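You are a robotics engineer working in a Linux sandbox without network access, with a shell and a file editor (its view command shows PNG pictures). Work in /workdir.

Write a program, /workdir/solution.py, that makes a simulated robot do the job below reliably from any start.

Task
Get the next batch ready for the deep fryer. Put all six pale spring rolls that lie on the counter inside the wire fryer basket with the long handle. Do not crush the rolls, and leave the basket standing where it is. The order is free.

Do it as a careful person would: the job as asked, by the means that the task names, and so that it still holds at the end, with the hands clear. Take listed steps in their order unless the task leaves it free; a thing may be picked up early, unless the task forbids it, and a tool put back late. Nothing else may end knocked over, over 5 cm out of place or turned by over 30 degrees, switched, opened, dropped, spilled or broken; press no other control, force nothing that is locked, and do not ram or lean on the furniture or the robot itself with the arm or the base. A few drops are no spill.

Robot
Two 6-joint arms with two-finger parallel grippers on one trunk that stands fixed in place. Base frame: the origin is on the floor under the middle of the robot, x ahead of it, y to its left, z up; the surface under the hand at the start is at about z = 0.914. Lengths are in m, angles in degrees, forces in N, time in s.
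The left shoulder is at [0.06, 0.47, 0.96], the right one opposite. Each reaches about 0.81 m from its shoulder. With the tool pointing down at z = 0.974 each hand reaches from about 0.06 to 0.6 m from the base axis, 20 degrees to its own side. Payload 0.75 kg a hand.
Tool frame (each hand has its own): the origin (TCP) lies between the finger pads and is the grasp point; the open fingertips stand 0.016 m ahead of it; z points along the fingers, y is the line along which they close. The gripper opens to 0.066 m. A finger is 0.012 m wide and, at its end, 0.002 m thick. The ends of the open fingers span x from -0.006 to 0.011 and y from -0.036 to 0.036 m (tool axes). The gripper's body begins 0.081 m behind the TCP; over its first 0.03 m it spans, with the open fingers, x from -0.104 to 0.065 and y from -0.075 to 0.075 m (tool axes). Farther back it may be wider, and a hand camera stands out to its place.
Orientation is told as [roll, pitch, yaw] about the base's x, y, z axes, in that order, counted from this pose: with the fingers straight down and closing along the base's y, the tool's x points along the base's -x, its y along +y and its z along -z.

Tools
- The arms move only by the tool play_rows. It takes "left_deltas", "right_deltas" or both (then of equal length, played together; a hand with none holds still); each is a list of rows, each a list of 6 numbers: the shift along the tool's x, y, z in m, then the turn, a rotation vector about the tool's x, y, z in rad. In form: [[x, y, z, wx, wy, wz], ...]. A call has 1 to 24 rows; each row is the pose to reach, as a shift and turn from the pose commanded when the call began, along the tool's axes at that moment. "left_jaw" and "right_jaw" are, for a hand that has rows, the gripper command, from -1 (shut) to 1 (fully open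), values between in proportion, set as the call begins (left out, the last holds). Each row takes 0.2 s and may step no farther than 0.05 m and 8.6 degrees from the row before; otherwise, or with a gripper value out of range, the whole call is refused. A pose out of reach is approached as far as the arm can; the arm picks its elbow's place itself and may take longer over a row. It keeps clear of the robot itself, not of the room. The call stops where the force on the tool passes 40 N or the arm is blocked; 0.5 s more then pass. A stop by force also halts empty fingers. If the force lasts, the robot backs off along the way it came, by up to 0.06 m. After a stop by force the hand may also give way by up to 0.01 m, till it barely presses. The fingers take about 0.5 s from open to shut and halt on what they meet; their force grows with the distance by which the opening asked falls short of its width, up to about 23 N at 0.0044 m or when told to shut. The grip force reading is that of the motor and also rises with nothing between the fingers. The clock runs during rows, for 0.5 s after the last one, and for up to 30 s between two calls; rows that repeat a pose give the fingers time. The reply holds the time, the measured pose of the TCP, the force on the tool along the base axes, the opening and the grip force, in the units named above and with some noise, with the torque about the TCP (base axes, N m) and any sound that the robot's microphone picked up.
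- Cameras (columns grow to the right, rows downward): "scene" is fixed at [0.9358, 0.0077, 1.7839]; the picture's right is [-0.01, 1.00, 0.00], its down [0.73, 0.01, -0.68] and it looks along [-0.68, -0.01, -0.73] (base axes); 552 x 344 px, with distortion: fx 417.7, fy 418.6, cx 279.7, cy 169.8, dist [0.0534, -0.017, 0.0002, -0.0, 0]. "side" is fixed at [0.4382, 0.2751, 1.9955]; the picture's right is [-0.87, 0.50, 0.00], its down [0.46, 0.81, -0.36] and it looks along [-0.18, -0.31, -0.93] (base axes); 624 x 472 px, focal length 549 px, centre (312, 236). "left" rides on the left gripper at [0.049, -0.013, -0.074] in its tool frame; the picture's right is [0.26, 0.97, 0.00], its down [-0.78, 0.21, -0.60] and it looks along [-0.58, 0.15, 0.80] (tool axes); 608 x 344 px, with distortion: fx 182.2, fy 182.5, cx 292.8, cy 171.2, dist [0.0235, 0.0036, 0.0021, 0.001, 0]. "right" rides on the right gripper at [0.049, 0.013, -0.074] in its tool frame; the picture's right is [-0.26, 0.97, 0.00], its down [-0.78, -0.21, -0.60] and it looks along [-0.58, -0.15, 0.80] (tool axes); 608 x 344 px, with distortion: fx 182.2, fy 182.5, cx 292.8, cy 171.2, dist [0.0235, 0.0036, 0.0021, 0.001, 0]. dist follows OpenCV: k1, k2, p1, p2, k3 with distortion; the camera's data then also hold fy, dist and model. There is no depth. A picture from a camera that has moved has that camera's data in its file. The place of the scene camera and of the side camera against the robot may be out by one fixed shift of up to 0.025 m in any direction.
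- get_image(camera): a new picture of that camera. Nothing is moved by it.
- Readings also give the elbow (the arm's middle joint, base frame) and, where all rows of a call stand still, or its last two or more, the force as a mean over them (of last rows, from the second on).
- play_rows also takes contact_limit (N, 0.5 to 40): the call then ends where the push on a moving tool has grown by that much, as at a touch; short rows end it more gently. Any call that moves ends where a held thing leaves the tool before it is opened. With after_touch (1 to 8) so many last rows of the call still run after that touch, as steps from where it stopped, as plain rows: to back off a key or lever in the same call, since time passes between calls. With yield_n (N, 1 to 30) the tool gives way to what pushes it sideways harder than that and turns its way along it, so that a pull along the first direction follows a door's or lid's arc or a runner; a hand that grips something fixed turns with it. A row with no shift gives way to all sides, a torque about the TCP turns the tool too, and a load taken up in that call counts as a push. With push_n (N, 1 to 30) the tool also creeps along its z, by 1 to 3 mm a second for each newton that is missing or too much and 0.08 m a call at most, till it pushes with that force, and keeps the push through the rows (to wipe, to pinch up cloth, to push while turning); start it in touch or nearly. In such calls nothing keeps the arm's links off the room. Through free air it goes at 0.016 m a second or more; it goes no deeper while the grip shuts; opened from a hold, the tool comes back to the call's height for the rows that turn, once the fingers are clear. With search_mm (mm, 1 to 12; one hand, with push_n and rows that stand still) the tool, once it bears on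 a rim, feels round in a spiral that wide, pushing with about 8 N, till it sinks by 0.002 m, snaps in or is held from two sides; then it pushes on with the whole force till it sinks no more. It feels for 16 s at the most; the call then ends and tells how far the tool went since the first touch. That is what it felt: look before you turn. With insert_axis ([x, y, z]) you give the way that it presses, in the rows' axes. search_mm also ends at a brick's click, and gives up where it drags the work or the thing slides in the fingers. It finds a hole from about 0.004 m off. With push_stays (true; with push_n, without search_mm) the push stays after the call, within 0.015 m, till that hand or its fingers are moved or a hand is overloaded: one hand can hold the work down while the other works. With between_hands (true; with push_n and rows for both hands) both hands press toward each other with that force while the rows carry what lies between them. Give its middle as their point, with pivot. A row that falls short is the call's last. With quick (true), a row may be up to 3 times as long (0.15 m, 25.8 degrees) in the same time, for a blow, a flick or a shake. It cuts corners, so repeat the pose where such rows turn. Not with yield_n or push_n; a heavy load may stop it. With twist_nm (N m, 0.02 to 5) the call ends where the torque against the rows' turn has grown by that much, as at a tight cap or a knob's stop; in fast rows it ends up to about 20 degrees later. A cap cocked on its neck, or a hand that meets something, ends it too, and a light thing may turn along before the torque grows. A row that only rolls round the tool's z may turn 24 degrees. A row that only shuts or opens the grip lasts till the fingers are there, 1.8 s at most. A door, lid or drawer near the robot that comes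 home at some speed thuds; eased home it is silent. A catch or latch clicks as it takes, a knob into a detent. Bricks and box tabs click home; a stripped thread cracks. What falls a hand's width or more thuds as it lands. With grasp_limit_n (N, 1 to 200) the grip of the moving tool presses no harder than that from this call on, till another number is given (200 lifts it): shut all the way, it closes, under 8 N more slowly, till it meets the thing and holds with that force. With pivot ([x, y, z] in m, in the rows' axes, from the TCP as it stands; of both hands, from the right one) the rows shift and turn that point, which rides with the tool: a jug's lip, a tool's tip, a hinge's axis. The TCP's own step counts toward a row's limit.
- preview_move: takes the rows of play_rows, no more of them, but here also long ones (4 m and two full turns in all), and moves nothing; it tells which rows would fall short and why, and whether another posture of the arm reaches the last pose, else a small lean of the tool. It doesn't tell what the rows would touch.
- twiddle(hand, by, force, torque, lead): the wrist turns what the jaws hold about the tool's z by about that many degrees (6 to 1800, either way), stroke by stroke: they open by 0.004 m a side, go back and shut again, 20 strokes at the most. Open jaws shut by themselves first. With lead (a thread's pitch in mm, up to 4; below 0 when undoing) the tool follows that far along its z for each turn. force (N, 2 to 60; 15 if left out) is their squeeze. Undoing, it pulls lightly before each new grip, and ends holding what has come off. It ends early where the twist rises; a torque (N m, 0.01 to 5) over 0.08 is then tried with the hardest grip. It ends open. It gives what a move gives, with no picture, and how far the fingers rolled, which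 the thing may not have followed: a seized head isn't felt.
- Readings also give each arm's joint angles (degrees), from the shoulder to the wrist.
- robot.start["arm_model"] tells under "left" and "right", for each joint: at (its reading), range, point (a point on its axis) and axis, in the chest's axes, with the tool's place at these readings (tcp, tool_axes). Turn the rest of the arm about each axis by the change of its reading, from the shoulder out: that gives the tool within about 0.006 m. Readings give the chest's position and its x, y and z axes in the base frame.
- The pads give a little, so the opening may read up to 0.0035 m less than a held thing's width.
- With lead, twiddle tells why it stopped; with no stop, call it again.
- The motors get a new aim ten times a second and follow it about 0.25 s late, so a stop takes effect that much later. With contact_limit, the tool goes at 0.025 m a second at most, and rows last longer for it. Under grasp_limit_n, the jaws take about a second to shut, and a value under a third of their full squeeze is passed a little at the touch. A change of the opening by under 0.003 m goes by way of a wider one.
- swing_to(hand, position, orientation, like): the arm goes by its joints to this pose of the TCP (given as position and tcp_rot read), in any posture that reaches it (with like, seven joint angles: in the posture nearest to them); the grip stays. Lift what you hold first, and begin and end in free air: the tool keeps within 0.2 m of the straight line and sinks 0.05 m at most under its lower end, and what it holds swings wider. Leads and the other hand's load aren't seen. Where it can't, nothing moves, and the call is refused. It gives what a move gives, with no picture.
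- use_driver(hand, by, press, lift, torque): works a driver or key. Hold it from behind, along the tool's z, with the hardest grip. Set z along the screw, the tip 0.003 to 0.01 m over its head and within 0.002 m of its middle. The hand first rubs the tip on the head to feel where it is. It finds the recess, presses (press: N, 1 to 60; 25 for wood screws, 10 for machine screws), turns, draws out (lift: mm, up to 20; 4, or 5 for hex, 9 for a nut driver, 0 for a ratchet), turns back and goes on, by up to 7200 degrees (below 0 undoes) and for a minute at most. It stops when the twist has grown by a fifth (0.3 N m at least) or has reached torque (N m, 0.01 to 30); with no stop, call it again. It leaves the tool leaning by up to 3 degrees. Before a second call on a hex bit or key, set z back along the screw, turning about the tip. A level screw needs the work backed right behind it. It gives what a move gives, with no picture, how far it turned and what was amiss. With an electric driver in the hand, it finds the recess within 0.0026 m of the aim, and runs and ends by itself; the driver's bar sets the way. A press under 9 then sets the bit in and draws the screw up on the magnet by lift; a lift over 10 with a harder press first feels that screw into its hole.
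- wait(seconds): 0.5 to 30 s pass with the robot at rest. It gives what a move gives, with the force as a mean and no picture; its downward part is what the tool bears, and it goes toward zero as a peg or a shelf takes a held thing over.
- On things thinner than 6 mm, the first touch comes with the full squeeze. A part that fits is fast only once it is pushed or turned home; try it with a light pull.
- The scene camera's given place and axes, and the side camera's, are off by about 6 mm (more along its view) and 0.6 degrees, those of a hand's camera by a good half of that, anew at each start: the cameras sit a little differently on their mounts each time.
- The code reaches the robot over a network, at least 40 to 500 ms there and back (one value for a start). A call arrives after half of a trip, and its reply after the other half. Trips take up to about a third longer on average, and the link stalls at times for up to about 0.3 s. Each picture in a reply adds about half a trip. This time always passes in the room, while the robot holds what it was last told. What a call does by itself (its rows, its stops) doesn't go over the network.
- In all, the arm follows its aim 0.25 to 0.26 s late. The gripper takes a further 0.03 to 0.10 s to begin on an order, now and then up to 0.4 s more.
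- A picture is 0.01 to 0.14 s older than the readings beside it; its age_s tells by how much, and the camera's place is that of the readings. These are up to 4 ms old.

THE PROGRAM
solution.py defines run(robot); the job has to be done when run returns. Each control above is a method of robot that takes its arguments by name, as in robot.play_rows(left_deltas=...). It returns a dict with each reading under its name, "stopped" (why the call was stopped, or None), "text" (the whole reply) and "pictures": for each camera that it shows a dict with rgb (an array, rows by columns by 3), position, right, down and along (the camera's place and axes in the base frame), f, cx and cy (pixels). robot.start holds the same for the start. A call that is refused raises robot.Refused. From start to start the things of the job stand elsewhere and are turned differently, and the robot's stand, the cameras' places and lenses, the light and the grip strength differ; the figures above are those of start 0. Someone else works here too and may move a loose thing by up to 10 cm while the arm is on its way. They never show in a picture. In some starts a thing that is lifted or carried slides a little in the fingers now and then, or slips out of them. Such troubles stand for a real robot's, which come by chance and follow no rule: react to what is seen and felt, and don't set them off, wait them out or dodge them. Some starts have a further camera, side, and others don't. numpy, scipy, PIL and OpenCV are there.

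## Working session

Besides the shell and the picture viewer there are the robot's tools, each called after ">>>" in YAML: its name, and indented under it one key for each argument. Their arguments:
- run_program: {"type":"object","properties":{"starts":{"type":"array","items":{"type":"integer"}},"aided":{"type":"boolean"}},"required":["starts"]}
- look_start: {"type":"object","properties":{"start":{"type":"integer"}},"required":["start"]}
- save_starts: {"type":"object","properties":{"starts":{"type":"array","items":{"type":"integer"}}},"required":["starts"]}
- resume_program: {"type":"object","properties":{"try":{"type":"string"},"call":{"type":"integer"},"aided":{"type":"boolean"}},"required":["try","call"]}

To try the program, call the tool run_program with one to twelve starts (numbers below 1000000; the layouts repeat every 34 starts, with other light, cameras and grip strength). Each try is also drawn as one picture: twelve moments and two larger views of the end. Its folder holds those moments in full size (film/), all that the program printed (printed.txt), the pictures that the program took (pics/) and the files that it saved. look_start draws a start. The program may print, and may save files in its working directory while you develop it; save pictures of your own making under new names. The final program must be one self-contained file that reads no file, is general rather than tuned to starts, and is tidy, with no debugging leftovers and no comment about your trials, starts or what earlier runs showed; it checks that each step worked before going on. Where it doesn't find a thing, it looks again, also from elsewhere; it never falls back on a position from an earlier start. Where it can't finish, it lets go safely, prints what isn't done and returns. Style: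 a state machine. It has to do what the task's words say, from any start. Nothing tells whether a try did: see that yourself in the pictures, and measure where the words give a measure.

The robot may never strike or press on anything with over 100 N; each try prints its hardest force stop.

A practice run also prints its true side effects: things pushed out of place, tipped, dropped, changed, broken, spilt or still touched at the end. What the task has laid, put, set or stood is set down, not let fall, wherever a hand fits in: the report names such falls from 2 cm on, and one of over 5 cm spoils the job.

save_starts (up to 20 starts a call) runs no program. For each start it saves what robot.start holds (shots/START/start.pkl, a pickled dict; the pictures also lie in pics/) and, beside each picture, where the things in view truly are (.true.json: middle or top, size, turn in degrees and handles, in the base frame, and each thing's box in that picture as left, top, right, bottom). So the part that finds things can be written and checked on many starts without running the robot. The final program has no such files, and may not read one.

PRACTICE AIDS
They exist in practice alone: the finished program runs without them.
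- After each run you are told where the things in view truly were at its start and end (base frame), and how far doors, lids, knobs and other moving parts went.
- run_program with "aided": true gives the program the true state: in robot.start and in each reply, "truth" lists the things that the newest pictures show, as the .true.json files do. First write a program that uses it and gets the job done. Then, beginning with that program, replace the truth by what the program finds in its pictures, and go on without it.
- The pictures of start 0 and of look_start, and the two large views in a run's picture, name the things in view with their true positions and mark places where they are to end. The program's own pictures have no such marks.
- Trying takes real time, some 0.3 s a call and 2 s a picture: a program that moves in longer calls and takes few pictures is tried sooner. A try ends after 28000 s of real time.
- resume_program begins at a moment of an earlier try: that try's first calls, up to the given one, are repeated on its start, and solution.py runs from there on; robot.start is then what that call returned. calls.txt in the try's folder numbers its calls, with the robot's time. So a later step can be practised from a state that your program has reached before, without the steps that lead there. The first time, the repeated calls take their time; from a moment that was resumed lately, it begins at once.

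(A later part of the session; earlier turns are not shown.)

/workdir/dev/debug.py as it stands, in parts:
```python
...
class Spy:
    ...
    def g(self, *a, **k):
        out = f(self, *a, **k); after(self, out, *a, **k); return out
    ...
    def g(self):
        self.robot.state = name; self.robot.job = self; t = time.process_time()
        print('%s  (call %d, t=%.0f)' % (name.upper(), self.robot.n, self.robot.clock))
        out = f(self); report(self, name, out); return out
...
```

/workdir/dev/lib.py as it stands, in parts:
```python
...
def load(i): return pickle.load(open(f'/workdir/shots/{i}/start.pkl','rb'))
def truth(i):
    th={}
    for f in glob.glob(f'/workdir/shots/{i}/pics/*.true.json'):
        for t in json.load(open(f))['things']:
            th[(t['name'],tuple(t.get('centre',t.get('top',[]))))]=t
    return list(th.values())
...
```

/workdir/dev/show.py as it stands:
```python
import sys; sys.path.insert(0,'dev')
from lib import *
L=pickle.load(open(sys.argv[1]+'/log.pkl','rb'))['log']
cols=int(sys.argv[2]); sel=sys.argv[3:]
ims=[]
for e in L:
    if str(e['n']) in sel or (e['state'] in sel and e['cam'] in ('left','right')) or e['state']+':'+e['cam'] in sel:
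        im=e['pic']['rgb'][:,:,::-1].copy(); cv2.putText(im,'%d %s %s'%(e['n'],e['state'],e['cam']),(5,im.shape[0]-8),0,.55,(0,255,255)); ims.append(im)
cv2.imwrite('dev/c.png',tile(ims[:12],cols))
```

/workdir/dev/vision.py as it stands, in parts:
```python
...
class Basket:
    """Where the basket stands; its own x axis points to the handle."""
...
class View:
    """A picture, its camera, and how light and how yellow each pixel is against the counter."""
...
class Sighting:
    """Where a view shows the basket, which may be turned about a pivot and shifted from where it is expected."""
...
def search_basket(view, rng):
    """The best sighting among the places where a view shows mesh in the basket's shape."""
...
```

```bash
cd /workdir && ls runs runs/010_start0 runs/011_start0 && cat dev/lib.py && cat runs/010_start0/printed.txt | cut -c1-220 | head -120
```

```text
runs:
003_start8
004_start8
005_start0
005_start19
006_start0
006_start18
006_start8
007_start0
008_start0
009_start0
010_start0
011_start0

runs/010_start0:
calls.txt
film
film.png
log.pkl
pics
printed.txt
solution.py

runs/011_start0:
calls.txt
film
film.png
log.pkl
pics
printed.txt
solution.py
import pickle, json, glob, numpy as np, cv2
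from scipy.spatial.transform import Rotation as Rot
def load(i): return pickle.load(open(f'/workdir/shots/{i}/start.pkl','rb'))
def truth(i):
    th={}
    for f in glob.glob(f'/workdir/shots/{i}/pics/*.true.json'):
        for t in json.load(open(f))['things']:
            th[(t['name'],tuple(t.get('centre',t.get('top',[]))))]=t
    return list(th.values())
def proj(p,P,dR=None,dt=None):
    R=np.array([p['right'],p['down'],p['along']],float); c=np.array(p['position'],float)
    if dR is not None: R=R@dR.T
    if dt is not None: c=c+dt
    q=(np.asarray(P,float)-c)@R.T
    x=q[...,0]/q[...,2]; y=q[...,1]/q[...,2]
    d=p.get('dist',[0]*5); r2=x*x+y*y; k=1+d[0]*r2+d[1]*r2*r2+d[4]*r2**3
    xd=x*k+2*d[2]*x*y+d[3]*(r2+2*x*x); yd=y*k+d[2]*(r2+2*y*y)+2*d[3]*x*y
    return np.stack([p['f']*xd+p['cx'],p.get('fy',p['f'])*yd+p['cy']],-1)
def crop(p,box,k):
    im=p['rgb'][box[1]:box[3],box[0]:box[2],::-1]
    return cv2.resize(im,None,fx=k,fy=k,interpolation=cv2.INTER_CUBIC)
def basket_T(i):
    b=[t for t in truth(i) if t['name']=='fryer basket' and 'top' in t][0]
    a=np.radians(b['yaw']-90); R=np.array([[np.cos(a),-np.sin(a),0],[np.sin(a),np.cos(a),0],[0,0,1]])
    return R,np.array([b['top'][0],b['top'][1],0.914])
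def basket_lines():
    L=[]
    C=[(1,1),(1,-1),(-1,-1),(-1,1),(1,1)]
    for a,b in zip(C,C[1:]):
        for z in (0.105,0.002): L.append(([a[0]*.112,a[1]*.087,z],[b[0]*.112,b[1]*.087,z]))
        L.append(([a[0]*.112,a[1]*.087,0],[a[0]*.112,a[1]*.087,.105]))
    L.append(([.21,0,.152],[.32,0,.154]))
    return np.array(L)
def draw_lines(im,p,L,R,t,col=(0,255,0),k=1,**kw):
    for a,b in L:
        P=(a+(b-a)*np.linspace(0,1,12)[:,None])@R.T+t
        if ((P-p['position'])@p['along']).min()<0.02: continue
        uv=(proj(p,P,**kw)+.5)*k-.5
        if np.abs(uv).max()<5000: cv2.polylines(im,[np.round(uv*8).astype(np.int32)],False,col,1,cv2.LINE_AA,3)
def tile(ims,cols):
    h=max(i.shape[0] for i in ims);w=max(i.shape[1] for i in ims)
    S=np.zeros((-(-len(ims)//cols)*h,cols*w,3),np.uint8)
    for k,im in enumerate(ims): S[k//cols*h:k//cols*h+im.shape[0],k%cols*w:k%cols*w+im.shape[1]]=im
    return S
FIND_BASKET  (call 0, t=0)
CALIBRATE  (call 2, t=0)
      follow 4 err mm [ 1.7  5.2 -5.6] dq [-0.1  1.3 -1.2  0.3  0.1 -0.2] F 31
    cal right 0.61 [420.2  -0.5] -4.4 [0.1]
      follow 7 err mm [ 0.6 -2.5 -4.7] dq [-0.1 -0.1  0.7 -0.6 -0.   0.1] F 16
    cal right 0.69 [413.8  -0.4] -5.5 [0.4 0.6]
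      follow 9 err mm [-0.5 -3.   1.3] dq [-0.2 -0.9  1.1 -0.3 -0.4 -0.2] F 29
    cal right 0.61 [413.6  -3.9] -4.8 [0.5 0.6 0.2]
      follow 11 err mm [-0.5  4.5 -8.3] dq [ 0.2  1.4 -0.8  0.6  1.  -0.2] F 22
    cal right 0.71 [414.6  -3.4] -4.6 [0.5 0.7 0.1 0.4]
      follow 14 err mm [-0.9 -0.9  1.8] dq [-0.  -0.5  0.6  0.2 -0.4 -0.1] F 30
    cal right 0.62 [416.3  -3.1] -4.4 [0.5 0.8 0.2 0.4 0.7]
      follow 16 err mm [5.8 0.2 1.4] dq [ 0.3  0.8 -1.  -0.3 -0.4  0.2] F 16
      follow 18 err mm [-3.8 -2.8 -3.6] dq [-0.4  0.6 -0.5 -0.4  0.6 -0. ] F 22
    cal left 0.73 [416.1  -2.1] -4.4 [0.5 0.8 0.2 0.4 0.7 0.3]
      follow 20 err mm [ 3.4  0.7 -2.6] dq [-0.  -0.3  0.8  1.  -0.9  0.1] F 3
    cal left 0.72 [418.   -4.4] -4.7 [0.5 0.8 0.2 0.4 0.7 0.6 0.5]
      follow 23 err mm [2.5 0.1 1.1] dq [ 0.4  0.4 -0.7 -0.5  0.4 -0.1] F 22
    cal left 0.66 [421.4  -3.7] -5.1 [0.5 0.8 0.2 0.4 0.7 0.6 0.7 0.3]
      follow 26 err mm [-1.5 -1.  -0.2] dq [-0.3  0.  -0.   0.2  0.1 -0.6] F 17
    cal left 0.63 [419.7  -3.9] -4.9 [0.5 0.8 0.2 0.4 0.7 0.6 0.7 0.5 0.3]
      follow 29 err mm [-2.   0.2  2.7] dq [-0.2 -0.5  0.2  0.  -0.2 -0.1] F 11
    cal left 0.76 [420.7  -3.5] -5.1 [0.5 0.8 0.2 0.4 0.7 0.6 0.7 0.4 0.5 0.4]
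    basket [420.7  -3.5] -5.1 [([0.419, -0.004, 0.918], -5.0)] misfit [0.5 0.8 0.2 0.4 0.7 0.6 0.7 0.4 0.5 0.4]
     left [ 0.9  0.3 -1.1 -2.6 -3.9 -1.4  0.1 -0.8  2.   0.4  0.5 -2.5  0.1  0.2  0.1]
     right [-0.5  0.2  0.3  0.1  1.9 -1.3 -0.3  0.7  2.1 -0.2 -2.7  2.7  0.2  0.4 -0.1]
CHOOSE  (call 32, t=85)
    waiting ['479,186,87(0.84)', '323,-329,74(0.83)', '423,-313,105(0.86)', '409,-192,57(0.73)', '301,172,100(0.70)', '410,216,53(0.78)']
    plan left [409.7 216. ] [ 57.1  -7.7 -90.1  -7.8  25.1   3.3   5.   -6.4] cost,gap,fall,strain [ 9.1 18.   9.5  0. ]
APPROACH  (call 34, t=85)
      follow 36 err mm [ 0.6 -2.8  0.5] dq [-0.2 -0.1 -0.   0.  -0.6  0.5] F 7
    sight True [409.4 217.7 926. ] 53 score 0.83 true-mine along -4 across 2 z 1 yaw 0 tilt 0
    way [ 0.   0.  64.   0.   5.  -6.4] [ 0.5 65.6]
GRASP  (call 37, t=101)
      follow 38 err mm [-1.3 -0.4  1.5] dq [-0.  -0.2  0.  -0.3  0.2 -0.1] F 7
      follow 39 err mm [-0.4  0.9  1.9] dq [ 0.1 -0.3  0.  -0.1  0.2  0. ] F 7
      follow 41 err mm [ 1.3 -0.5  0.2] dq [ 0.1  0.2 -0.4 -0.1  0.1 -0. ] F 6
      follow 42 err mm [-0.4  1.5 -1.4] dq [ 0.1 -0.1  0.5  0.2 -0.3 -0. ] F 6
      jaw 0.000 -> 0.0279 4.4 N
      follow 44 err mm [ -2.2  -1.1 -14. ] dq [-0.2  1.6  0.3 -0.2  0.2 -0.3] F 9
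CARRY  (call 44, t=114)
      follow 46 err mm [1.  2.5 4.1] dq [ 0.2 -0.6  0.5 -0.1 -0.3  0.3] F 26
SET_DOWN  (call 47, t=120)
      follow 48 err mm [ 0.  -1.5 -0. ] dq [-0.1  0.4 -0.8  0.2  0.3 -0. ] F 31
      follow 49 err mm [2.6 2.7 5.1] dq [ 0.4 -0.7  0.4 -0.2 -0.4  0.1] F 9
      follow 50 err mm [ 1.6  1.6 -3.5] dq [ 0.2  0.1  0.4  0.  -0.3 -0. ] F 17
      follow 51 err mm [ 0.7 -1.6 -2.9] dq [-0.1  1.1 -1.6  0.1  0.8 -0.2] F 32
      jaw 0.042 -> 0.0423 0.0 N
      follow 54 err mm [ -0.7   0.1 -30.5] dq [-0.   2.5  0.1 -0.   0.1  0.1] F 23
      follow 55 err mm [  1.3  -3.9 -15.8] dq [-0.1  1.5 -0.2 -0.  -0.1  0.5] F 33
      jaw 0.066 -> 0.0660 0.1 N
CHOOSE  (call 57, t=135)
    waiting ['323,-329,73(0.83)', '479,186,85(0.83)', '423,-313,104(0.84)', '301,172,100(0.71)', '414,-194,58(0.74)']
    laid ['along -4 across 3 z 1 yaw 1 tilt 0']
    plan left [479.4 186.2] [  6.1 -10.  -89.9  -0.1   2.2   3.   25.3 -19.6] cost,gap,fall,strain [10.1 18.   3.1  0. ]
APPROACH  (call 59, t=135)
      follow 60 err mm [ 2.8 -1.   1.5] dq [-0.3  0.4 -1.   0.8  0.2 -0.6] F 21
    sight True [476.6 183.  926. ] 85 score 0.76 true-mine along 2 across 1 z 0 yaw 1 tilt 2
    way [  1.    0.   64.    0.   25.3 -19.6] [ 2.6 50.6]
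GRASP  (call 61, t=142)
      follow 62 err mm [-2.8 -1.5  3.1] dq [-0.2 -0.3 -0.1 -0.2  0.6  0.2] F 7
      follow 63 err mm [-2.2  1.1  1.5] dq [ 0.  -0.5  0.5 -0.   0.1  0.2] F 6
      follow 65 err mm [ 0.7 -0.9  0.1] dq [-0.1  0.2 -0.3  0.1  0.1 -0. ] F 6
      follow 66 err mm [-0.7  0.1  0. ] dq [-0.  -0.1  0.2  0.1 -0.1 -0.1] F 7
      jaw 0.000 -> 0.0258 4.0 N
      follow 68 err mm [-6.   1.6 -3.2] dq [ 0.  -0.8  1.9 -0.4 -0.4  0.1] F 9
CARRY  (call 68, t=155)
      follow 70 err mm [-2.1  2.   5. ] dq [-0.1 -0.5 -0.1  0.2  0.6 -0.2] F 28
SET_DOWN  (call 71, t=158)
      follow 72 err mm [ 0.6 -0.3 -8.6] dq [ 0.1  0.4  0.7 -0.4 -0.4  0.3] F 6
      follow 73 err mm [ 2.6 -0.1  5.5] dq [ 0.1 -0.4 -0.1  0.  -0.5  0.2] F 4
      follow 74 err mm [-1.7  1.2 -6.7] dq [-0.1 -0.1  1.2  0.2 -0.4 -0.3] F 6
      follow 75 err mm [ 0.1  1.1 -3.5] dq [ 0.1  0.4 -0.1  0.1  0.3 -0.3] F 31
      jaw 0.042 -> 0.0423 0.0 N
      follow 78 err mm [  0.8   1.  -20.9] dq [ 0.1  2.  -0.2  0.   0.2  0.3] F 14
      follow 79 err mm [  2.6  -2.5 -20.7] dq [-0.   1.1  1.7  0.1 -1.3  0.1] F 22
      jaw 0.066 -> 0.0660 0.0 N
CHOOSE  (call 81, t=174)
    waiting ['323,-329,73(0.82)', '423,-313,105(0.86)', '410,-191,57(0.72)', '300,173,103(0.63)']
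    laid ['along -4 across 3 z 1 yaw 1 tilt 0', 'along -6 across -2 z 0 yaw 1 tilt 2']
    plan left [300.5 173.1] [ 43.4  -7.  -89.9  -0.   26.3   3.   12.5 -18. ] cost,gap,fall,strain [13.7 28.7  6.7  0. ]
APPROACH  (call 83, t=174)
      follow 84 err mm [ 0.9 -1.7  4. ] dq [-0.1  0.4 -1.3  0.1  1.2 -0.3] F 15
    sight True [297.  169.7 926. ] 101 score 0.69 true-mine along 3 across 2 z 0 yaw -0 tilt 0
    way [  1.    0.   54.    5.   12.5 -18. ] [ 4.2 25.3]
GRASP  (call 85, t=180)
      jaw 0.054 -> 0.0540 0.0 N
      follow 87 err mm [-2.  -0.1  4.5] dq [-0.2 -0.8  0.1 -0.   0.  -0.2] F 6
      follow 88 err mm [-0.5  1.  -1. ] dq [-0.  -0.2  0.5  0.2 -0.5 -0. ] F 7
      follow 90 err mm [-1.1 -1.1  0.2] dq [-0.1  0.  -0.1 -0.4  0.1  0.1] F 7
      follow 91 err mm [1.7 0.3 0.2] dq [ 0.2  0.2 -0.4 -0.   0.3  0.2] F 7
      jaw 0.000 -> 0.0279 5.5 N
      follow 93 err mm [0.6 3.  0.3] dq [ 0.3 -0.3  0.2  0.1  0.2  0. ] F 9
CARRY  (call 93, t=194)
      follow 95 err mm [ 0.7  1.2 -7.7] dq [ 0.2  0.5  0.3 -0.2  0.3  0.2] F 17
SET_DOWN  (call 96, t=198)
      follow 97 err mm [ 1.  -0.6  0.7] dq [ 0.  -0.   0.1  0.2 -0.5 -0.1] F 24
      follow 98 err mm [-1.6 -0.2 -0.2] dq [-0.1 -0.2  0.3 -0.1 -0.   0.2] F 12
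      follow 99 err mm [-1.  -2.   1.8] dq [-0.1  0.2 -0.6 -0.1  0.2 -0.2] F 17
      follow 100 err mm [ 0.4  0.9 -2. ] dq [ 0.1 -0.2  0.7 -0.2 -0.5  0. ] F 10
      jaw 0.042 -> 0.0420 0.4 N
      follow 103 err mm [-0.6 -0.7 -9.5] dq [ 0.   1.1 -0.6 -0.4  0.6  0.2] F 13
      follow 104 err mm [  2.   -2.4 -13.3] dq [-0.1  1.6 -0.7  0.3  0.2 -0.1] F 7
      jaw 0.066 -> 0.0660 0.1 N
CHOOSE  (call 106, t=212)
      follow 109 err mm [-1.8  1.1  4.5] dq [ 0.5 -1.3  0.3 -0.2 -1.   0.5] F 12
    waiting ['323,-329,73(0.83)', '423,-313,104(0.87)', '409,-193,58(0.73)']
    laid ['along -5 across 7 z 1 yaw 0 tilt 0', 'along -6 across -4 z 0 yaw 2 tilt 2', 'along -3 across -11 z -14 yaw 2 tilt 37']
    plan right [ 322.7 -329.2] [-37.1   3.1  90.   -3.6  15.1   3.   13.3 -22. ] cost,gap,fall,strain [15.2 18.2  5.9  0. ]
APPROACH  (call 109, t=218)
      follow 110 err mm [-4.9 -0.4  4.5] dq [ 0.5 -1.2  0.1 -0.4  0.8  0.5] F 8
    sight True [ 319.4 -331.8  926. ] 72 score 0.70 true-mine along -3 across -1 z 0 yaw 0 tilt 0
    way [  0.    0.   64.    0.   13.3 -22. ] [  2.4 147.6]
GRASP  (call 111, t=223)
      follow 112 err mm [-1.5 -0.3 -1.6] dq [-0.1 -0.2  0.6  0.3 -0.4 -0.8] F 8
      follow 113 err mm [1.6 0.4 0.4] dq [-0.1  0.3 -0.3 -0.   0.1 -0.1] F 9
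      follow 115 err mm [ 0.7  0.  -0.8] dq [-0.   0.3 -0.2 -0.   0.1 -0.5] F 8
      follow 116 err mm [ 0.3 -0.3  0.9] dq [-0.2 -0.  -0.1  0.2  0.2 -0.2] F 14
      jaw 0.000 -> 0.0630 4.0 N
      jaw 0.064 -> 0.0630 3.9 N
```

View /workdir/start0/pics/000_side.png

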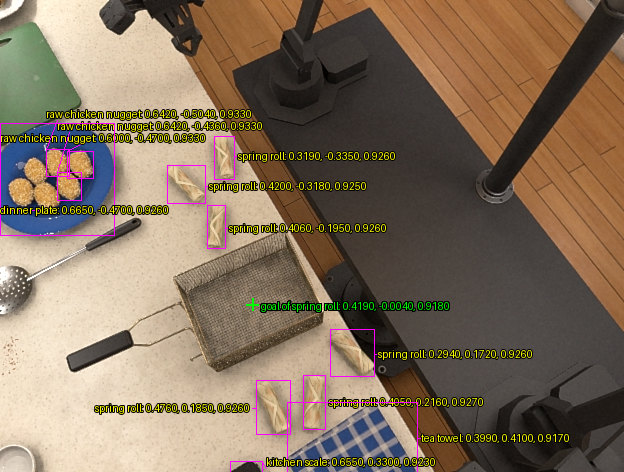

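```bash
cd /workdir && python3 - <<'E'
import pickle
L=pickle.load(open('runs/011_start0/log.pkl','rb'))['log']
print([(e['n'],e['state'][:4],e['cam'][:2]) for e in L])
E
python3 dev/show.py runs/011_start0 3 approach; head -c 1500 runs/011_start0/calls.txt
```

```text
[(1, 'find', 'sc'), (2, 'find', 'si'), (5, 'cali', 'ri'), (8, 'cali', 'ri'), (10, 'cali', 'ri'), (12, 'cali', 'ri'), (15, 'cali', 'ri'), (19, 'cali', 'le'), (21, 'cali', 'le'), (23, 'cali', 'le'), (25, 'cali', 'le'), (28, 'cali', 'le'), (29, 'cali', 'sc'), (30, 'cali', 'si'), (31, 'choo', 'sc'), (32, 'choo', 'si'), (34, 'appr', 'le'), (37, 'gras', 'le'), (42, 'carr', 'le'), (44, 'carr', 'le'), (56, 'set_', 'le'), (61, 'set_', 'le'), (62, 'choo', 'sc'), (63, 'choo', 'si'), (66, 'appr', 'le'), (69, 'gras', 'le'), (74, 'carr', 'le'), (76, 'carr', 'le'), (88, 'set_', 'le'), (93, 'set_', 'le'), (94, 'choo', 'sc'), (95, 'choo', 'si'), (97, 'appr', 'le'), (100, 'appr', 'le'), (104, 'gras', 'le'), (109, 'carr', 'le'), (111, 'carr', 'le'), (123, 'set_', 'le'), (128, 'set_', 'le'), (129, 'choo', 'sc'), (130, 'choo', 'si'), (133, 'appr', 'ri'), (136, 'appr', 'ri'), (139, 'appr', 'ri'), (142, 'appr', 'ri'), (143, 'choo', 'sc'), (144, 'choo', 'si'), (147, 'appr', 'ri'), (150, 'gras', 'ri'), (155, 'carr', 'ri'), (158, 'carr', 'ri'), (170, 'set_', 'ri'), (175, 'set_', 'ri'), (176, 'choo', 'sc'), (177, 'choo', 'si'), (180, 'appr', 'ri'), (183, 'gras', 'ri'), (188, 'carr', 'ri'), (190, 'carr', 'ri'), (202, 'set_', 'ri'), (207, 'set_', 'ri'), (208, 'choo', 'sc'), (209, 'choo', 'si'), (211, 'appr', 'ri'), (214, 'gras', 'ri'), (221, 'choo', 'sc'), (222, 'choo', 'si'), (224, 'appr', 'ri'), (225, 'choo', 'sc'), (226, 'choo', 'si')]
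1 0.4 s get_image
2 1.1 s get_image
3 6.8 s swing_to
4 10.7 s play_rows
5 11.1 s get_image
6 18.0 s play_rows
7 19.1 s play_rows
8 19.4 s get_image
9 23.9 s play_rows
10 24.3 s get_image
11 31.6 s play_rows
12 32.0 s get_image
13 39.5 s play_rows
14 41.5 s play_rows
15 41.8 s get_image
16 47.4 s play_rows
17 48.6 s swing_to
18 52.5 s play_rows
19 52.9 s get_image
20 59.6 s play_rows
21 60.0 s get_image
22 64.3 s play_rows
23 64.7 s get_image
24 71.8 s play_rows
25 72.2 s get_image
26 79.4 s play_rows
27 80.7 s play_rows
28 81.1 s get_image
29 82.9 s get_image
30 83.5 s get_image
31 85.5 s get_image
32 86.1 s get_image
33 90.4 s play_rows
34 90.8 s get_image
35 92.8 s play_rows
36 94.2 s play_rows
37 94.6 s get_image
38 96.4 s play_rows
39 97.9 s play_rows
40 101.6 s play_rows
41 103.5 s play_rows
42 103.9 s get_image
43 110.6 s play_rows
44 110.9 s get_image
45 113.1 s play_rows
46 114.6 s play_rows
47 115.9 s play_rows
48 117.4 s play_rows
49 118.9 s play_rows
50 120.4 s play_rows
51 121.9 s play_rows
52 123.4 s play_rows
53 124.9 s play_rows
54 126.4 s play_rows
55 127.8 s play_rows
56 128.2 s get_image
57 130.0 s play_rows
58 131.9 s play_rows
59 134.2 s play_rows
60 135.7 s play_rows
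61 136.1 s get_image
62 136.7 s get_image
63 137.4 s get_image
64 144.5 s play_rows
65 146.6 s play_rows
66 147.0 s get_image
67 148.9 s play_rows
68 150.4 s play_rows
69 150.8 s get_image
70 152.8 s play_rows
71 154.3 s play_rows
72 158.6 s play_rows
73 160.5 s play_rows
74 160.8 s get_image
```

View /workdir/dev/c.png

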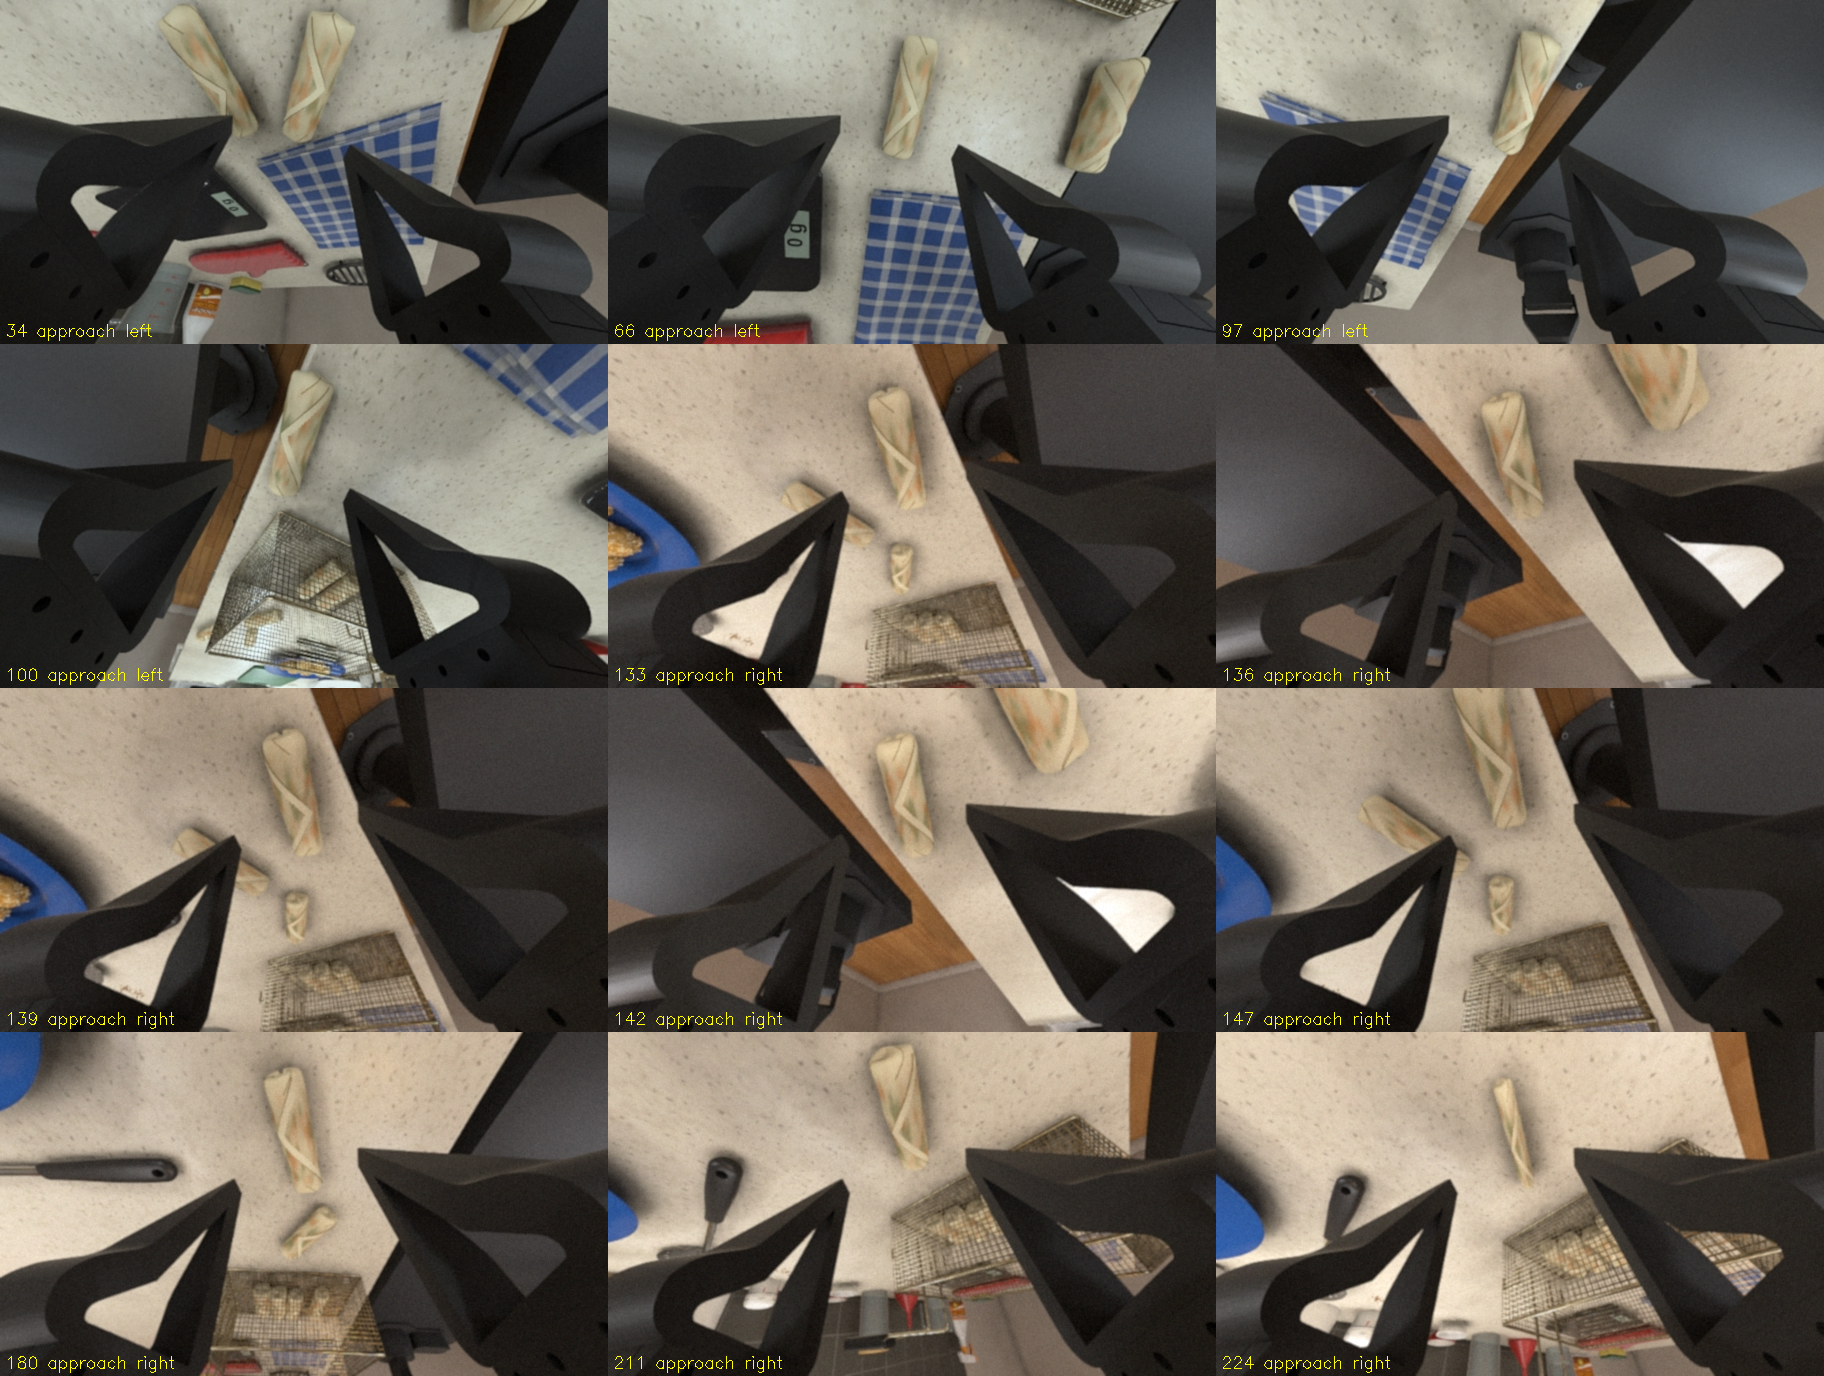

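```bash
cd /workdir && python3 dev/show.py runs/011_start0 3 37 42 44 56 61 62 104 109 111 123 128 129
```

```text
(no output)
```

View /workdir/dev/c.png

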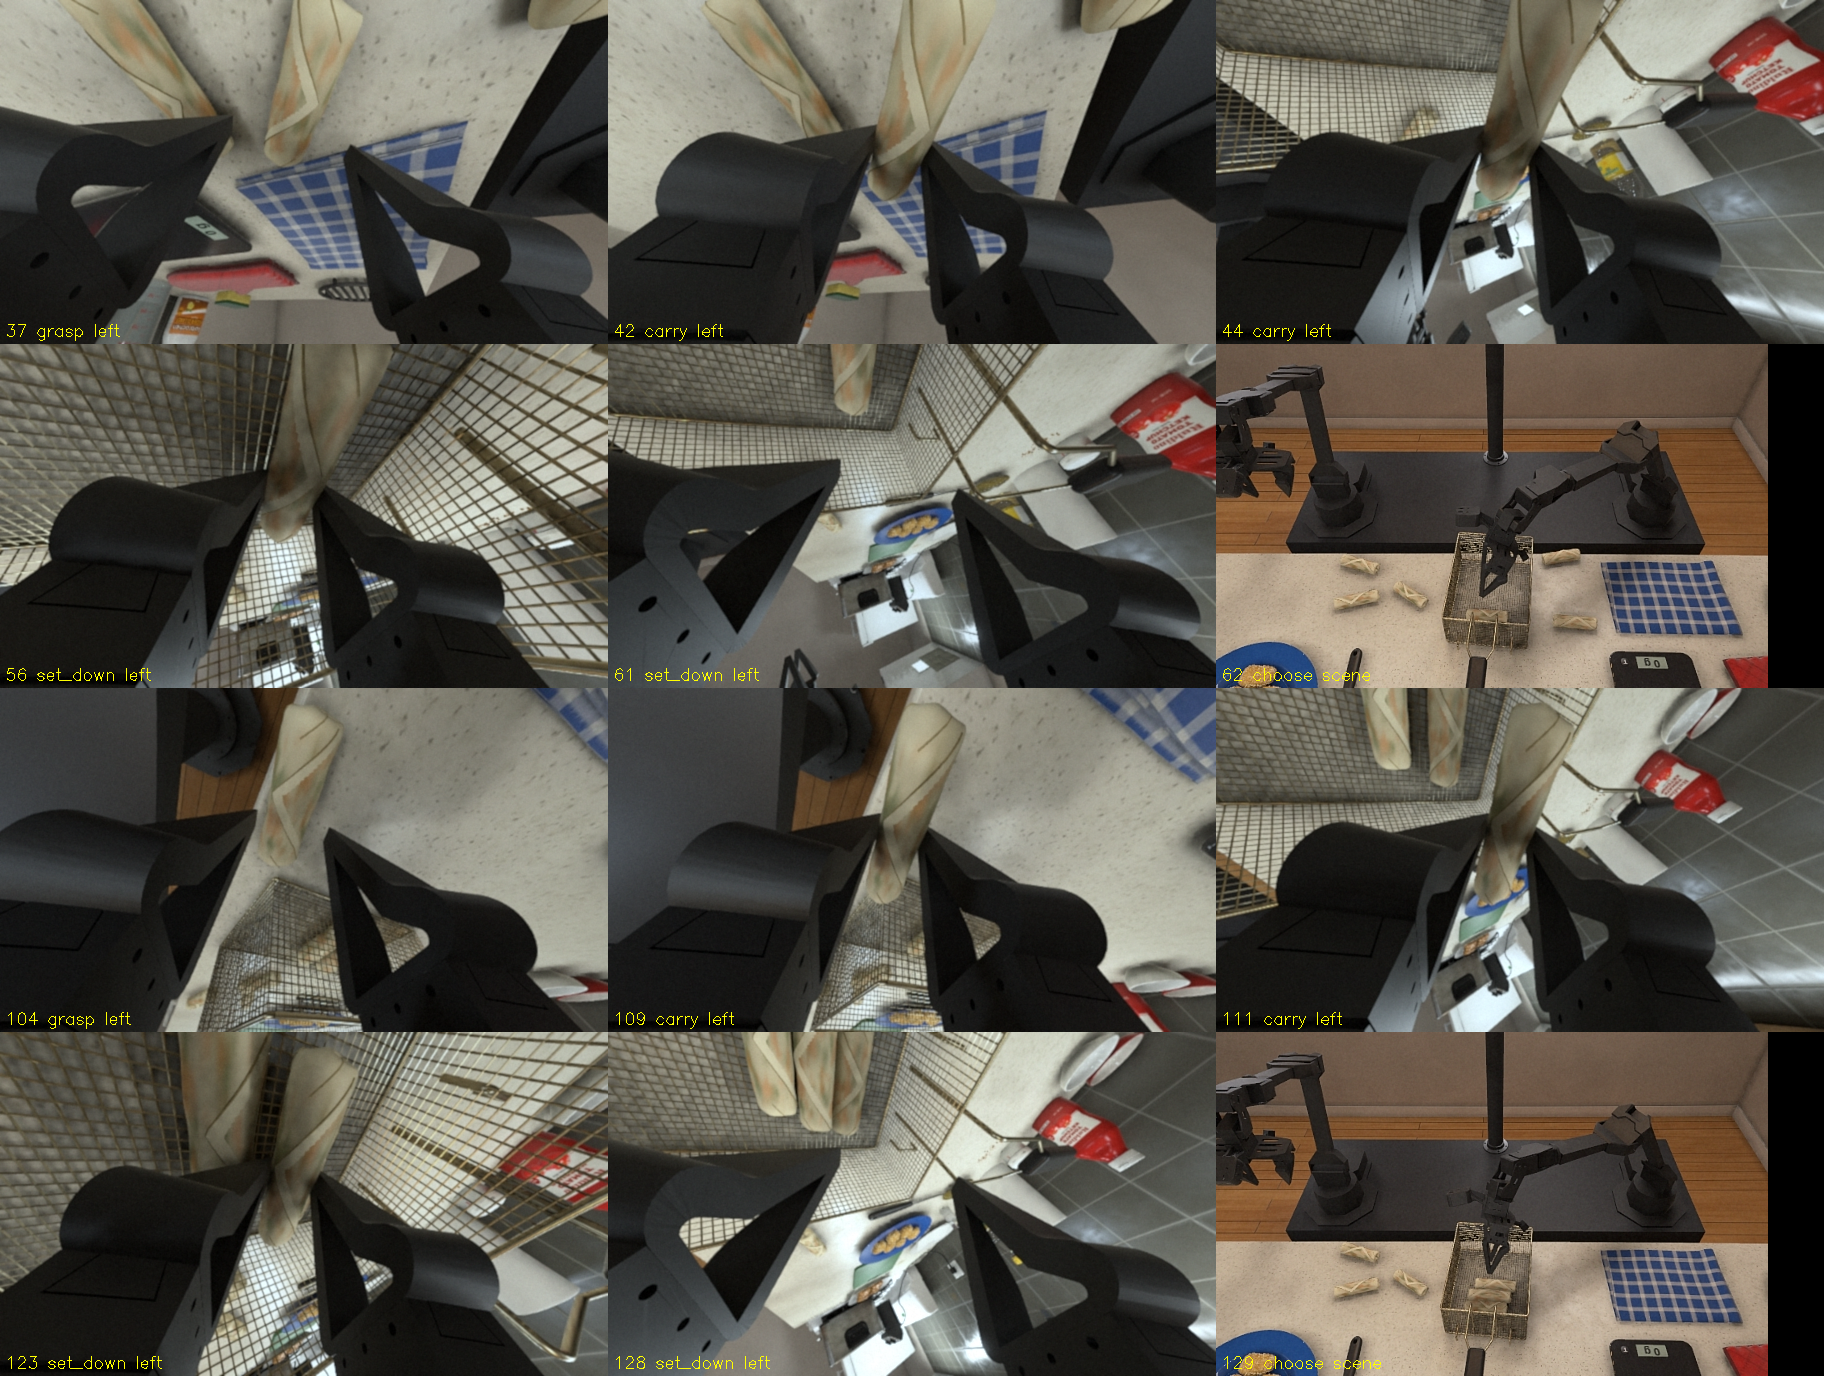

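```bash
cd /workdir
python3 - <<'E'
import sys; sys.path.insert(0,'dev')
from lib import *
from collections import defaultdict
D=defaultdict(list); zs=[]
for i in range(34):
    T=truth(i); rolls=np.array([t['centre'] for t in T if t['name']=='spring roll'])
    b=[t for t in T if t['name']=='fryer basket' and 'top' in t][0]; zs.append(b['top'][2])
    for t in T:
        c=np.array(t.get('centre',t.get('top')))
        if t['name'] in('spring roll',): continue
        D[t['name']].append((*c,np.linalg.norm(rolls[:,:2]-c[:2],axis=1).min(),*t.get('size',[0,0,0])))
print(set(zs))
for k,v in D.items():
    v=np.array(v); print('%-28s n=%3d x %.2f..%.2f y %.2f..%.2f z %.3f mind %.2f size'%(k,len(v),v[:,0].min(),v[:,0].max(),v[:,1].min(),v[:,1].max(),v[:,2].max(),v[:,3].min()),v[:,4:].max(0))
for i in range(34):
    T=truth(i); b=[t for t in T if t['name']=='fryer basket' and 'top' in t][0]
    print(i,b['top'][:2],round(b['yaw']-90),'side' if 'side' in load(i)['pictures'] else '',end=' | ')
E
```

```text
{0.918}
fryer basket                 n= 34 x 0.34..0.54 y -0.11..0.10 z 0.918 mind 0.13 size [0.164 0.214]
tea towel                    n= 34 x 0.35..0.50 y 0.36..0.51 z 0.917 mind 0.18 size [0. 0. 0.]
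trivet                       n= 33 x 0.39..0.54 y 0.67..0.77 z 0.923 mind 0.49 size [0.18  0.18  0.018]
raw chicken nugget           n= 63 x 0.55..0.65 y -0.55..-0.37 z 0.933 mind 0.16 size [0.066 0.044 0.025]
kitchen scale tare button    n= 27 x 0.52..0.62 y 0.23..0.38 z 0.933 mind 0.07 size [0. 0. 0.]
dinner plate                 n= 15 x 0.61..0.67 y -0.52..-0.42 z 0.926 mind 0.22 size [0.27  0.266 0.025]
kitchen scale                n= 14 x 0.60..0.66 y 0.33..0.38 z 0.923 mind 0.14 size [0.17  0.22  0.018]
0 [0.419, -0.004] -5 side | 1 [0.44, -0.05] 0 side | 2 [0.49, -0.05] 0 side | 3 [0.488, 0.019] -1 side | 4 [0.525, -0.003] 11 side | 5 [0.494, 0.029] -15 side | 6 [0.491, 0.027] 4 side | 7 [0.44, 0.05] 0 side | 8 [0.44, 0.05] 0 side | 9 [0.469, 0.006] 0 side | 10 [0.44, 0.023] -1 side | 11 [0.439, 0.007] -12 side | 12 [0.44, 0.0] 0 side | 13 [0.502, 0.017] 1 side | 14 [0.39, 0.0] 0 side | 15 [0.52, -0.044] 4 side | 16 [0.49, -0.05] 0 side | 17 [0.44, 0.05] 0 side | 18 [0.49, 0.0] 0 side | 19 [0.54, 0.0] 0 side | 20 [0.39, 0.0] 0 side | 21 [0.447, 0.051] -2 side | 22 [0.345, 0.016] -2 side | 23 [0.491, 0.015] -3 side | 24 [0.419, -0.029] 8 side | 25 [0.495, -0.108] 6 side | 26 [0.452, -0.012] -1 side | 27 [0.401, -0.049] 6 side | 28 [0.49, 0.0] 0 side | 29 [0.415, -0.013] 2 side | 30 [0.469, 0.024] 6 side | 31 [0.535, -0.014] -8 side | 32 [0.513, 0.018] -17 side | 33 [0.49, 0.1] 0 side | 
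```

```bash
cd /workdir && cat > dev/t_track.py <<'E'
import sys,time; sys.path.insert(0,'dev')
from lib import *
from vision import *
rng=np.random.default_rng(0)
np.set_printoptions(precision=2,suppress=True,linewidth=200)
for run in sys.argv[1:]:
    L=pickle.load(open(run+'/log.pkl','rb'))['log']
    for e in L:
        if e['fixed'] is None: continue
        v=View(e['pic']); v.position,v.axes=e['fixed']; b=Basket(*e['basket'])
        t=time.time()
        s=Sighting(v,b,b.origin,np.array([0.05,0.05,1.5]),np.array([0.005,0.005,0.0005]),rng,2); t1=time.time()-t
        out=[]
        for d in ([.03,0],[0,.03],[.06,0],[0,-.07],[-.05,.05]):
            b2=Basket(*(b.origin[:2]+d),b.heading); out.append(Sighting(v,b2,b2.origin,np.array([0.05,0.05,1.5]),np.array([0.005,0.005,0.0005]),rng,2).share)
        t=time.time(); g=search_basket(v,rng); t2=time.time()-t
        print(e['n'],e['state'],e['cam'],'share %.2f found %.1f'%(s.share,s.found),(s.origin-b.origin)[:2]*1e3,'%.1f'%(s.basket.heading-b.heading),'wrong',np.array(out),'global %.2f %.1f'%(g.share,g.found),(g.origin-b.origin)[:2]*1e3,'%.1f %.1f s'%(t1,t2))
E
python3 dev/t_track.py runs/010_start0 runs/011_start0
```

```text
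33 choose scene share 0.69 found 27.5 [0.54 0.25] 0.0 wrong [0.45 0.33 0.39 0.3  0.2 ] global 0.68 27.2 [-1.09  0.37] 0.1 2.0 s
34 choose side share 0.81 found 30.8 [ 0.12 -0.18] 0.0 wrong [0.41 0.41 0.32 0.27 0.17] global 0.81 31.0 [-0.29  0.16] 0.1 2.0 s
58 choose scene share 0.64 found 24.7 [0.03 0.42] 0.1 wrong [0.45 0.28 0.41 0.28 0.32] global 0.63 24.5 [-3.07  0.43] 0.1 2.2 s
59 choose side share 0.80 found 26.3 [ 0.1  -0.26] 0.1 wrong [0.41 0.41 0.31 0.32 0.15] global 0.79 26.2 [0.07 0.54] 0.1 2.0 s
82 choose scene share 0.65 found 24.5 [0.17 0.16] -0.1 wrong [0.47 0.28 0.42 0.27 0.23] global 0.64 24.1 [-2.34  0.21] 0.1 2.1 s
83 choose side share 0.75 found 26.2 [-0.33  0.29] -0.1 wrong [0.39 0.42 0.34 0.33 0.28] global 0.74 26.3 [-0.32  1.57] 0.1 2.2 s
107 choose scene share 0.67 found 25.5 [ 0.3 -0.1] -0.3 wrong [0.46 0.34 0.43 0.31 0.29] global 0.66 25.1 [-2.07 -0.17] 0.1 1.9 s
108 choose side share 0.73 found 24.6 [-0.48 -0.06] 0.1 wrong [0.38 0.46 0.3  0.29 0.23] global 0.73 24.7 [0.06 0.22] 0.1 2.2 s
121 choose scene share 0.72 found 28.3 [ 0.09 -1.04] 0.5 wrong [0.49 0.32 0.43 0.3  0.23] global 0.69 27.5 [-0.96 -0.62] 0.1 2.2 s
122 choose side share 0.83 found 32.4 [0.07 0.4 ] -0.0 wrong [0.41 0.44 0.34 0.28 0.25] global 0.84 33.1 [-0.08  1.37] 0.2 2.2 s
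134 choose scene share 0.71 found 28.2 [ 0.12 -0.95] 0.5 wrong [0.5  0.33 0.42 0.3  0.23] global 0.70 27.9 [-0.75 -0.88] 0.1 2.0 s
135 choose side share 0.82 found 32.3 [0.11 0.21] 0.0 wrong [0.41 0.45 0.32 0.28 0.26] global 0.84 32.9 [-0.4  1.3] 0.1 2.1 s
147 choose scene share 0.71 found 28.0 [-0.2  -0.94] 0.4 wrong [0.5  0.33 0.46 0.3  0.22] global 0.69 27.5 [-2.18 -0.98] 0.1 2.9 s
148 choose side share 0.82 found 32.2 [0.14 0.24] 0.0 wrong [0.41 0.44 0.32 0.29 0.25] global 0.84 33.1 [-0.39  1.55] 0.3 2.4 s
160 choose scene share 0.72 found 28.2 [ 0.21 -0.98] 0.5 wrong [0.49 0.33 0.43 0.3  0.22] global 0.71 28.2 [-0.22 -1.09] 0.1 2.5 s
161 choose side share 0.83 found 32.4 [0.1  0.25] 0.1 wrong [0.41 0.44 0.33 0.28 0.25] global 0.85 33.3 [-0.08  1.77] 0.2 3.9 s
179 choose scene share 0.69 found 27.4 [ 0.23 -0.27] 0.1 wrong [0.45 0.32 0.43 0.3  0.22] global 0.71 28.0 [-1.45 -1.16] 0.2 2.4 s
180 choose side share 0.83 found 32.3 [-0.27 -0.27] -0.1 wrong [0.41 0.43 0.33 0.28 0.25] global 0.84 32.9 [-0.19  1.2 ] 0.4 2.6 s
192 choose scene share 0.72 found 28.4 [-0.15 -0.95] 0.4 wrong [0.5  0.33 0.43 0.3  0.22] global 0.73 28.9 [-0.21 -1.27] 0.1 3.1 s
193 choose side share 0.83 found 32.6 [-0.43  0.1 ] -0.1 wrong [0.41 0.45 0.32 0.29 0.25] global 0.85 33.2 [-0.4   1.13] 0.2 2.6 s
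205 choose scene share 0.69 found 27.4 [ 0.2  -0.35] 0.3 wrong [0.47 0.33 0.43 0.3  0.22] global 0.69 27.3 [-1.39 -0.63] 0.1 2.4 s
206 choose side share 0.83 found 32.4 [-0.25 -0.1 ] -0.1 wrong [0.41 0.43 0.32 0.28 0.24] global 0.84 33.0 [-0.14  1.14] 0.2 2.5 s
230 choose scene share 0.72 found 24.3 [ 0.2  -1.68] 0.4 wrong [0.47 0.31 0.43 0.28 0.27] global 0.76 26.5 [ 3.52 -3.68] 0.1 3.5 s
231 choose side share 0.82 found 25.7 [0.06 0.13] 0.1 wrong [0.4  0.43 0.33 0.33 0.19] global 0.84 26.2 [0.1  0.97] 0.3 2.7 s
244 choose scene share 0.72 found 28.5 [ 0.18 -0.97] 0.5 wrong [0.47 0.34 0.51 0.3  0.24] global 0.73 28.7 [-1.83 -1.25] 0.2 2.1 s
245 choose side share 0.83 found 32.6 [-0.22  0.39] -0.1 wrong [0.41 0.45 0.39 0.28 0.25] global 0.85 33.2 [-0.07  1.28] 0.1 2.3 s
257 choose scene share 0.72 found 28.6 [-0.08 -1.14] 0.5 wrong [0.49 0.33 0.44 0.29 0.24] global 0.73 28.7 [-0.11 -1.13] 0.1 2.6 s
258 choose side share 0.83 found 32.6 [0.03 0.04] 0.0 wrong [0.41 0.45 0.39 0.28 0.24] global 0.84 33.1 [-0.18  1.14] 0.2 2.5 s
270 choose scene share 0.72 found 28.4 [-0.15 -1.04] 0.4 wrong [0.49 0.34 0.5  0.31 0.23] global 0.71 28.3 [-0.17 -0.86] 0.1 2.0 s
271 choose side share 0.83 found 32.6 [-0.24 -0.22] 0.1 wrong [0.41 0.44 0.39 0.28 0.25] global 0.85 33.2 [0.11 1.24] 0.1 2.1 s
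283 choose scene share 0.70 found 27.8 [-0.43 -0.71] 0.6 wrong [0.49 0.34 0.44 0.29 0.24] global 0.70 27.7 [ 0.09 -0.72] 0.1 2.2 s
284 choose side share 0.83 found 32.6 [-0.41  0.32] -0.1 wrong [0.41 0.44 0.38 0.28 0.25] global 0.84 32.9 [-0.07  1.03] 0.1 2.4 s
307 choose scene share 0.71 found 25.1 [-0.18 -1.27] 0.4 wrong [0.51 0.31 0.45 0.27 0.3 ] global 0.74 26.4 [ 1.41 -1.9 ] 0.1 2.3 s
308 choose side share 0.81 found 26.0 [-0.41  0.15] -0.2 wrong [0.36 0.43 0.31 0.37 0.16] global 0.83 26.7 [-1.28  1.14] 0.1 2.3 s
332 choose scene share 0.74 found 24.1 [ 0.16 -1.13] 0.0 wrong [0.53 0.34 0.43 0.29 0.32] global 0.77 25.0 [ 3.63 -2.82] 0.1 2.2 s
333 choose side share 0.83 found 27.8 [ 0.42 -0.14] -0.0 wrong [0.32 0.44 0.34 0.36 0.11] global 0.85 28.8 [-0.02  1.9 ] 0.2 2.3 s
31 choose scene share 0.67 found 26.9 [-0.3  0.3] -0.1 wrong [0.44 0.32 0.38 0.3  0.2 ] global 0.67 26.9 [0.17 0.58] 0.1 2.2 s
32 choose side share 0.81 found 25.7 [-0.15 -0.41] 0.5 wrong [0.41 0.41 0.35 0.26 0.17] global 0.81 25.8 [-0.15 -0.25] 0.2 2.3 s
62 choose scene share 0.64 found 23.9 [-4.2   0.91] 0.3 wrong [0.43 0.25 0.4  0.28 0.31] global 0.64 23.9 [-5.12  0.88] 0.1 2.0 s
63 choose side share 0.75 found 26.9 [-3.71  0.49] 0.1 wrong [0.36 0.39 0.33 0.29 0.19] global 0.75 27.0 [-3.82 -0.7 ] 0.1 2.0 s
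94 choose scene share 0.65 found 23.4 [ 1.29 -0.68] -0.1 wrong [0.45 0.29 0.41 0.34 0.22] global 0.66 23.5 [ 1.8  -1.31] 0.1 1.9 s
95 choose side share 0.70 found 25.9 [ 1.93 -1.5 ] -0.1 wrong [0.36 0.39 0.32 0.29 0.22] global 0.70 26.1 [ 3.2  -2.85] 0.1 1.9 s
129 choose scene share 0.67 found 25.4 [ 0.84 -1.62] -0.4 wrong [0.44 0.3  0.4  0.33 0.29] global 0.66 25.3 [ 0.03 -1.34] 0.1 1.6 s
130 choose side share 0.77 found 24.1 [ 1.44 -1.17] -0.1 wrong [0.38 0.37 0.33 0.24 0.18] global 0.75 23.3 [ 2.09 -2.72] 0.1 2.1 s
143 choose scene share 0.68 found 27.1 [ 1.45 -1.63] -0.2 wrong [0.45 0.33 0.4  0.29 0.26] global 0.68 26.9 [ 0.47 -1.68] 0.1 2.0 s
144 choose side share 0.76 found 29.7 [ 2.21 -1.31] 0.0 wrong [0.39 0.41 0.32 0.26 0.28] global 0.76 29.7 [ 2.57 -2.44] 0.1 2.0 s
176 choose scene share 0.71 found 24.9 [ 8.88 -1.07] 0.1 wrong [0.71 0.33 0.43 0.28 0.28] global 0.73 25.5 [10.26 -1.92] 0.1 2.0 s
177 choose side share 0.78 found 25.9 [9.35 0.04] -0.0 wrong [0.77 0.41 0.35 0.26 0.21] global 0.78 25.8 [ 9.5  -0.62] 0.1 2.1 s
208 choose scene share 0.71 found 24.6 [ 8.53 -1.4 ] 0.5 wrong [0.7  0.29 0.43 0.24 0.3 ] global 0.74 25.7 [11.33 -1.91] 0.1 2.0 s
209 choose side share 0.77 found 25.0 [9.24 0.25] -0.1 wrong [0.77 0.41 0.36 0.3  0.18] global 0.77 25.0 [10.21 -1.94] 0.1 2.1 s
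221 choose scene share 0.70 found 27.4 [ 8.17 -1.32] 0.4 wrong [0.69 0.29 0.43 0.28 0.24] global 0.69 27.2 [ 8.99 -1.  ] 0.1 1.9 s
222 choose side share 0.78 found 30.4 [ 9.19 -0.17] -0.0 wrong [0.77 0.43 0.4  0.3  0.22] global 0.78 30.3 [ 9.97 -0.72] 0.1 1.6 s
225 choose scene share 0.69 found 27.1 [ 8.12 -1.23] 0.6 wrong [0.69 0.29 0.43 0.28 0.25] global 0.69 27.0 [10.29 -0.93] 0.1 1.8 s
226 choose side share 0.78 found 30.4 [9.08 0.32] -0.1 wrong [0.77 0.42 0.4  0.28 0.21] global 0.77 30.1 [ 9.47 -1.4 ] 0.1 2.0 s
```

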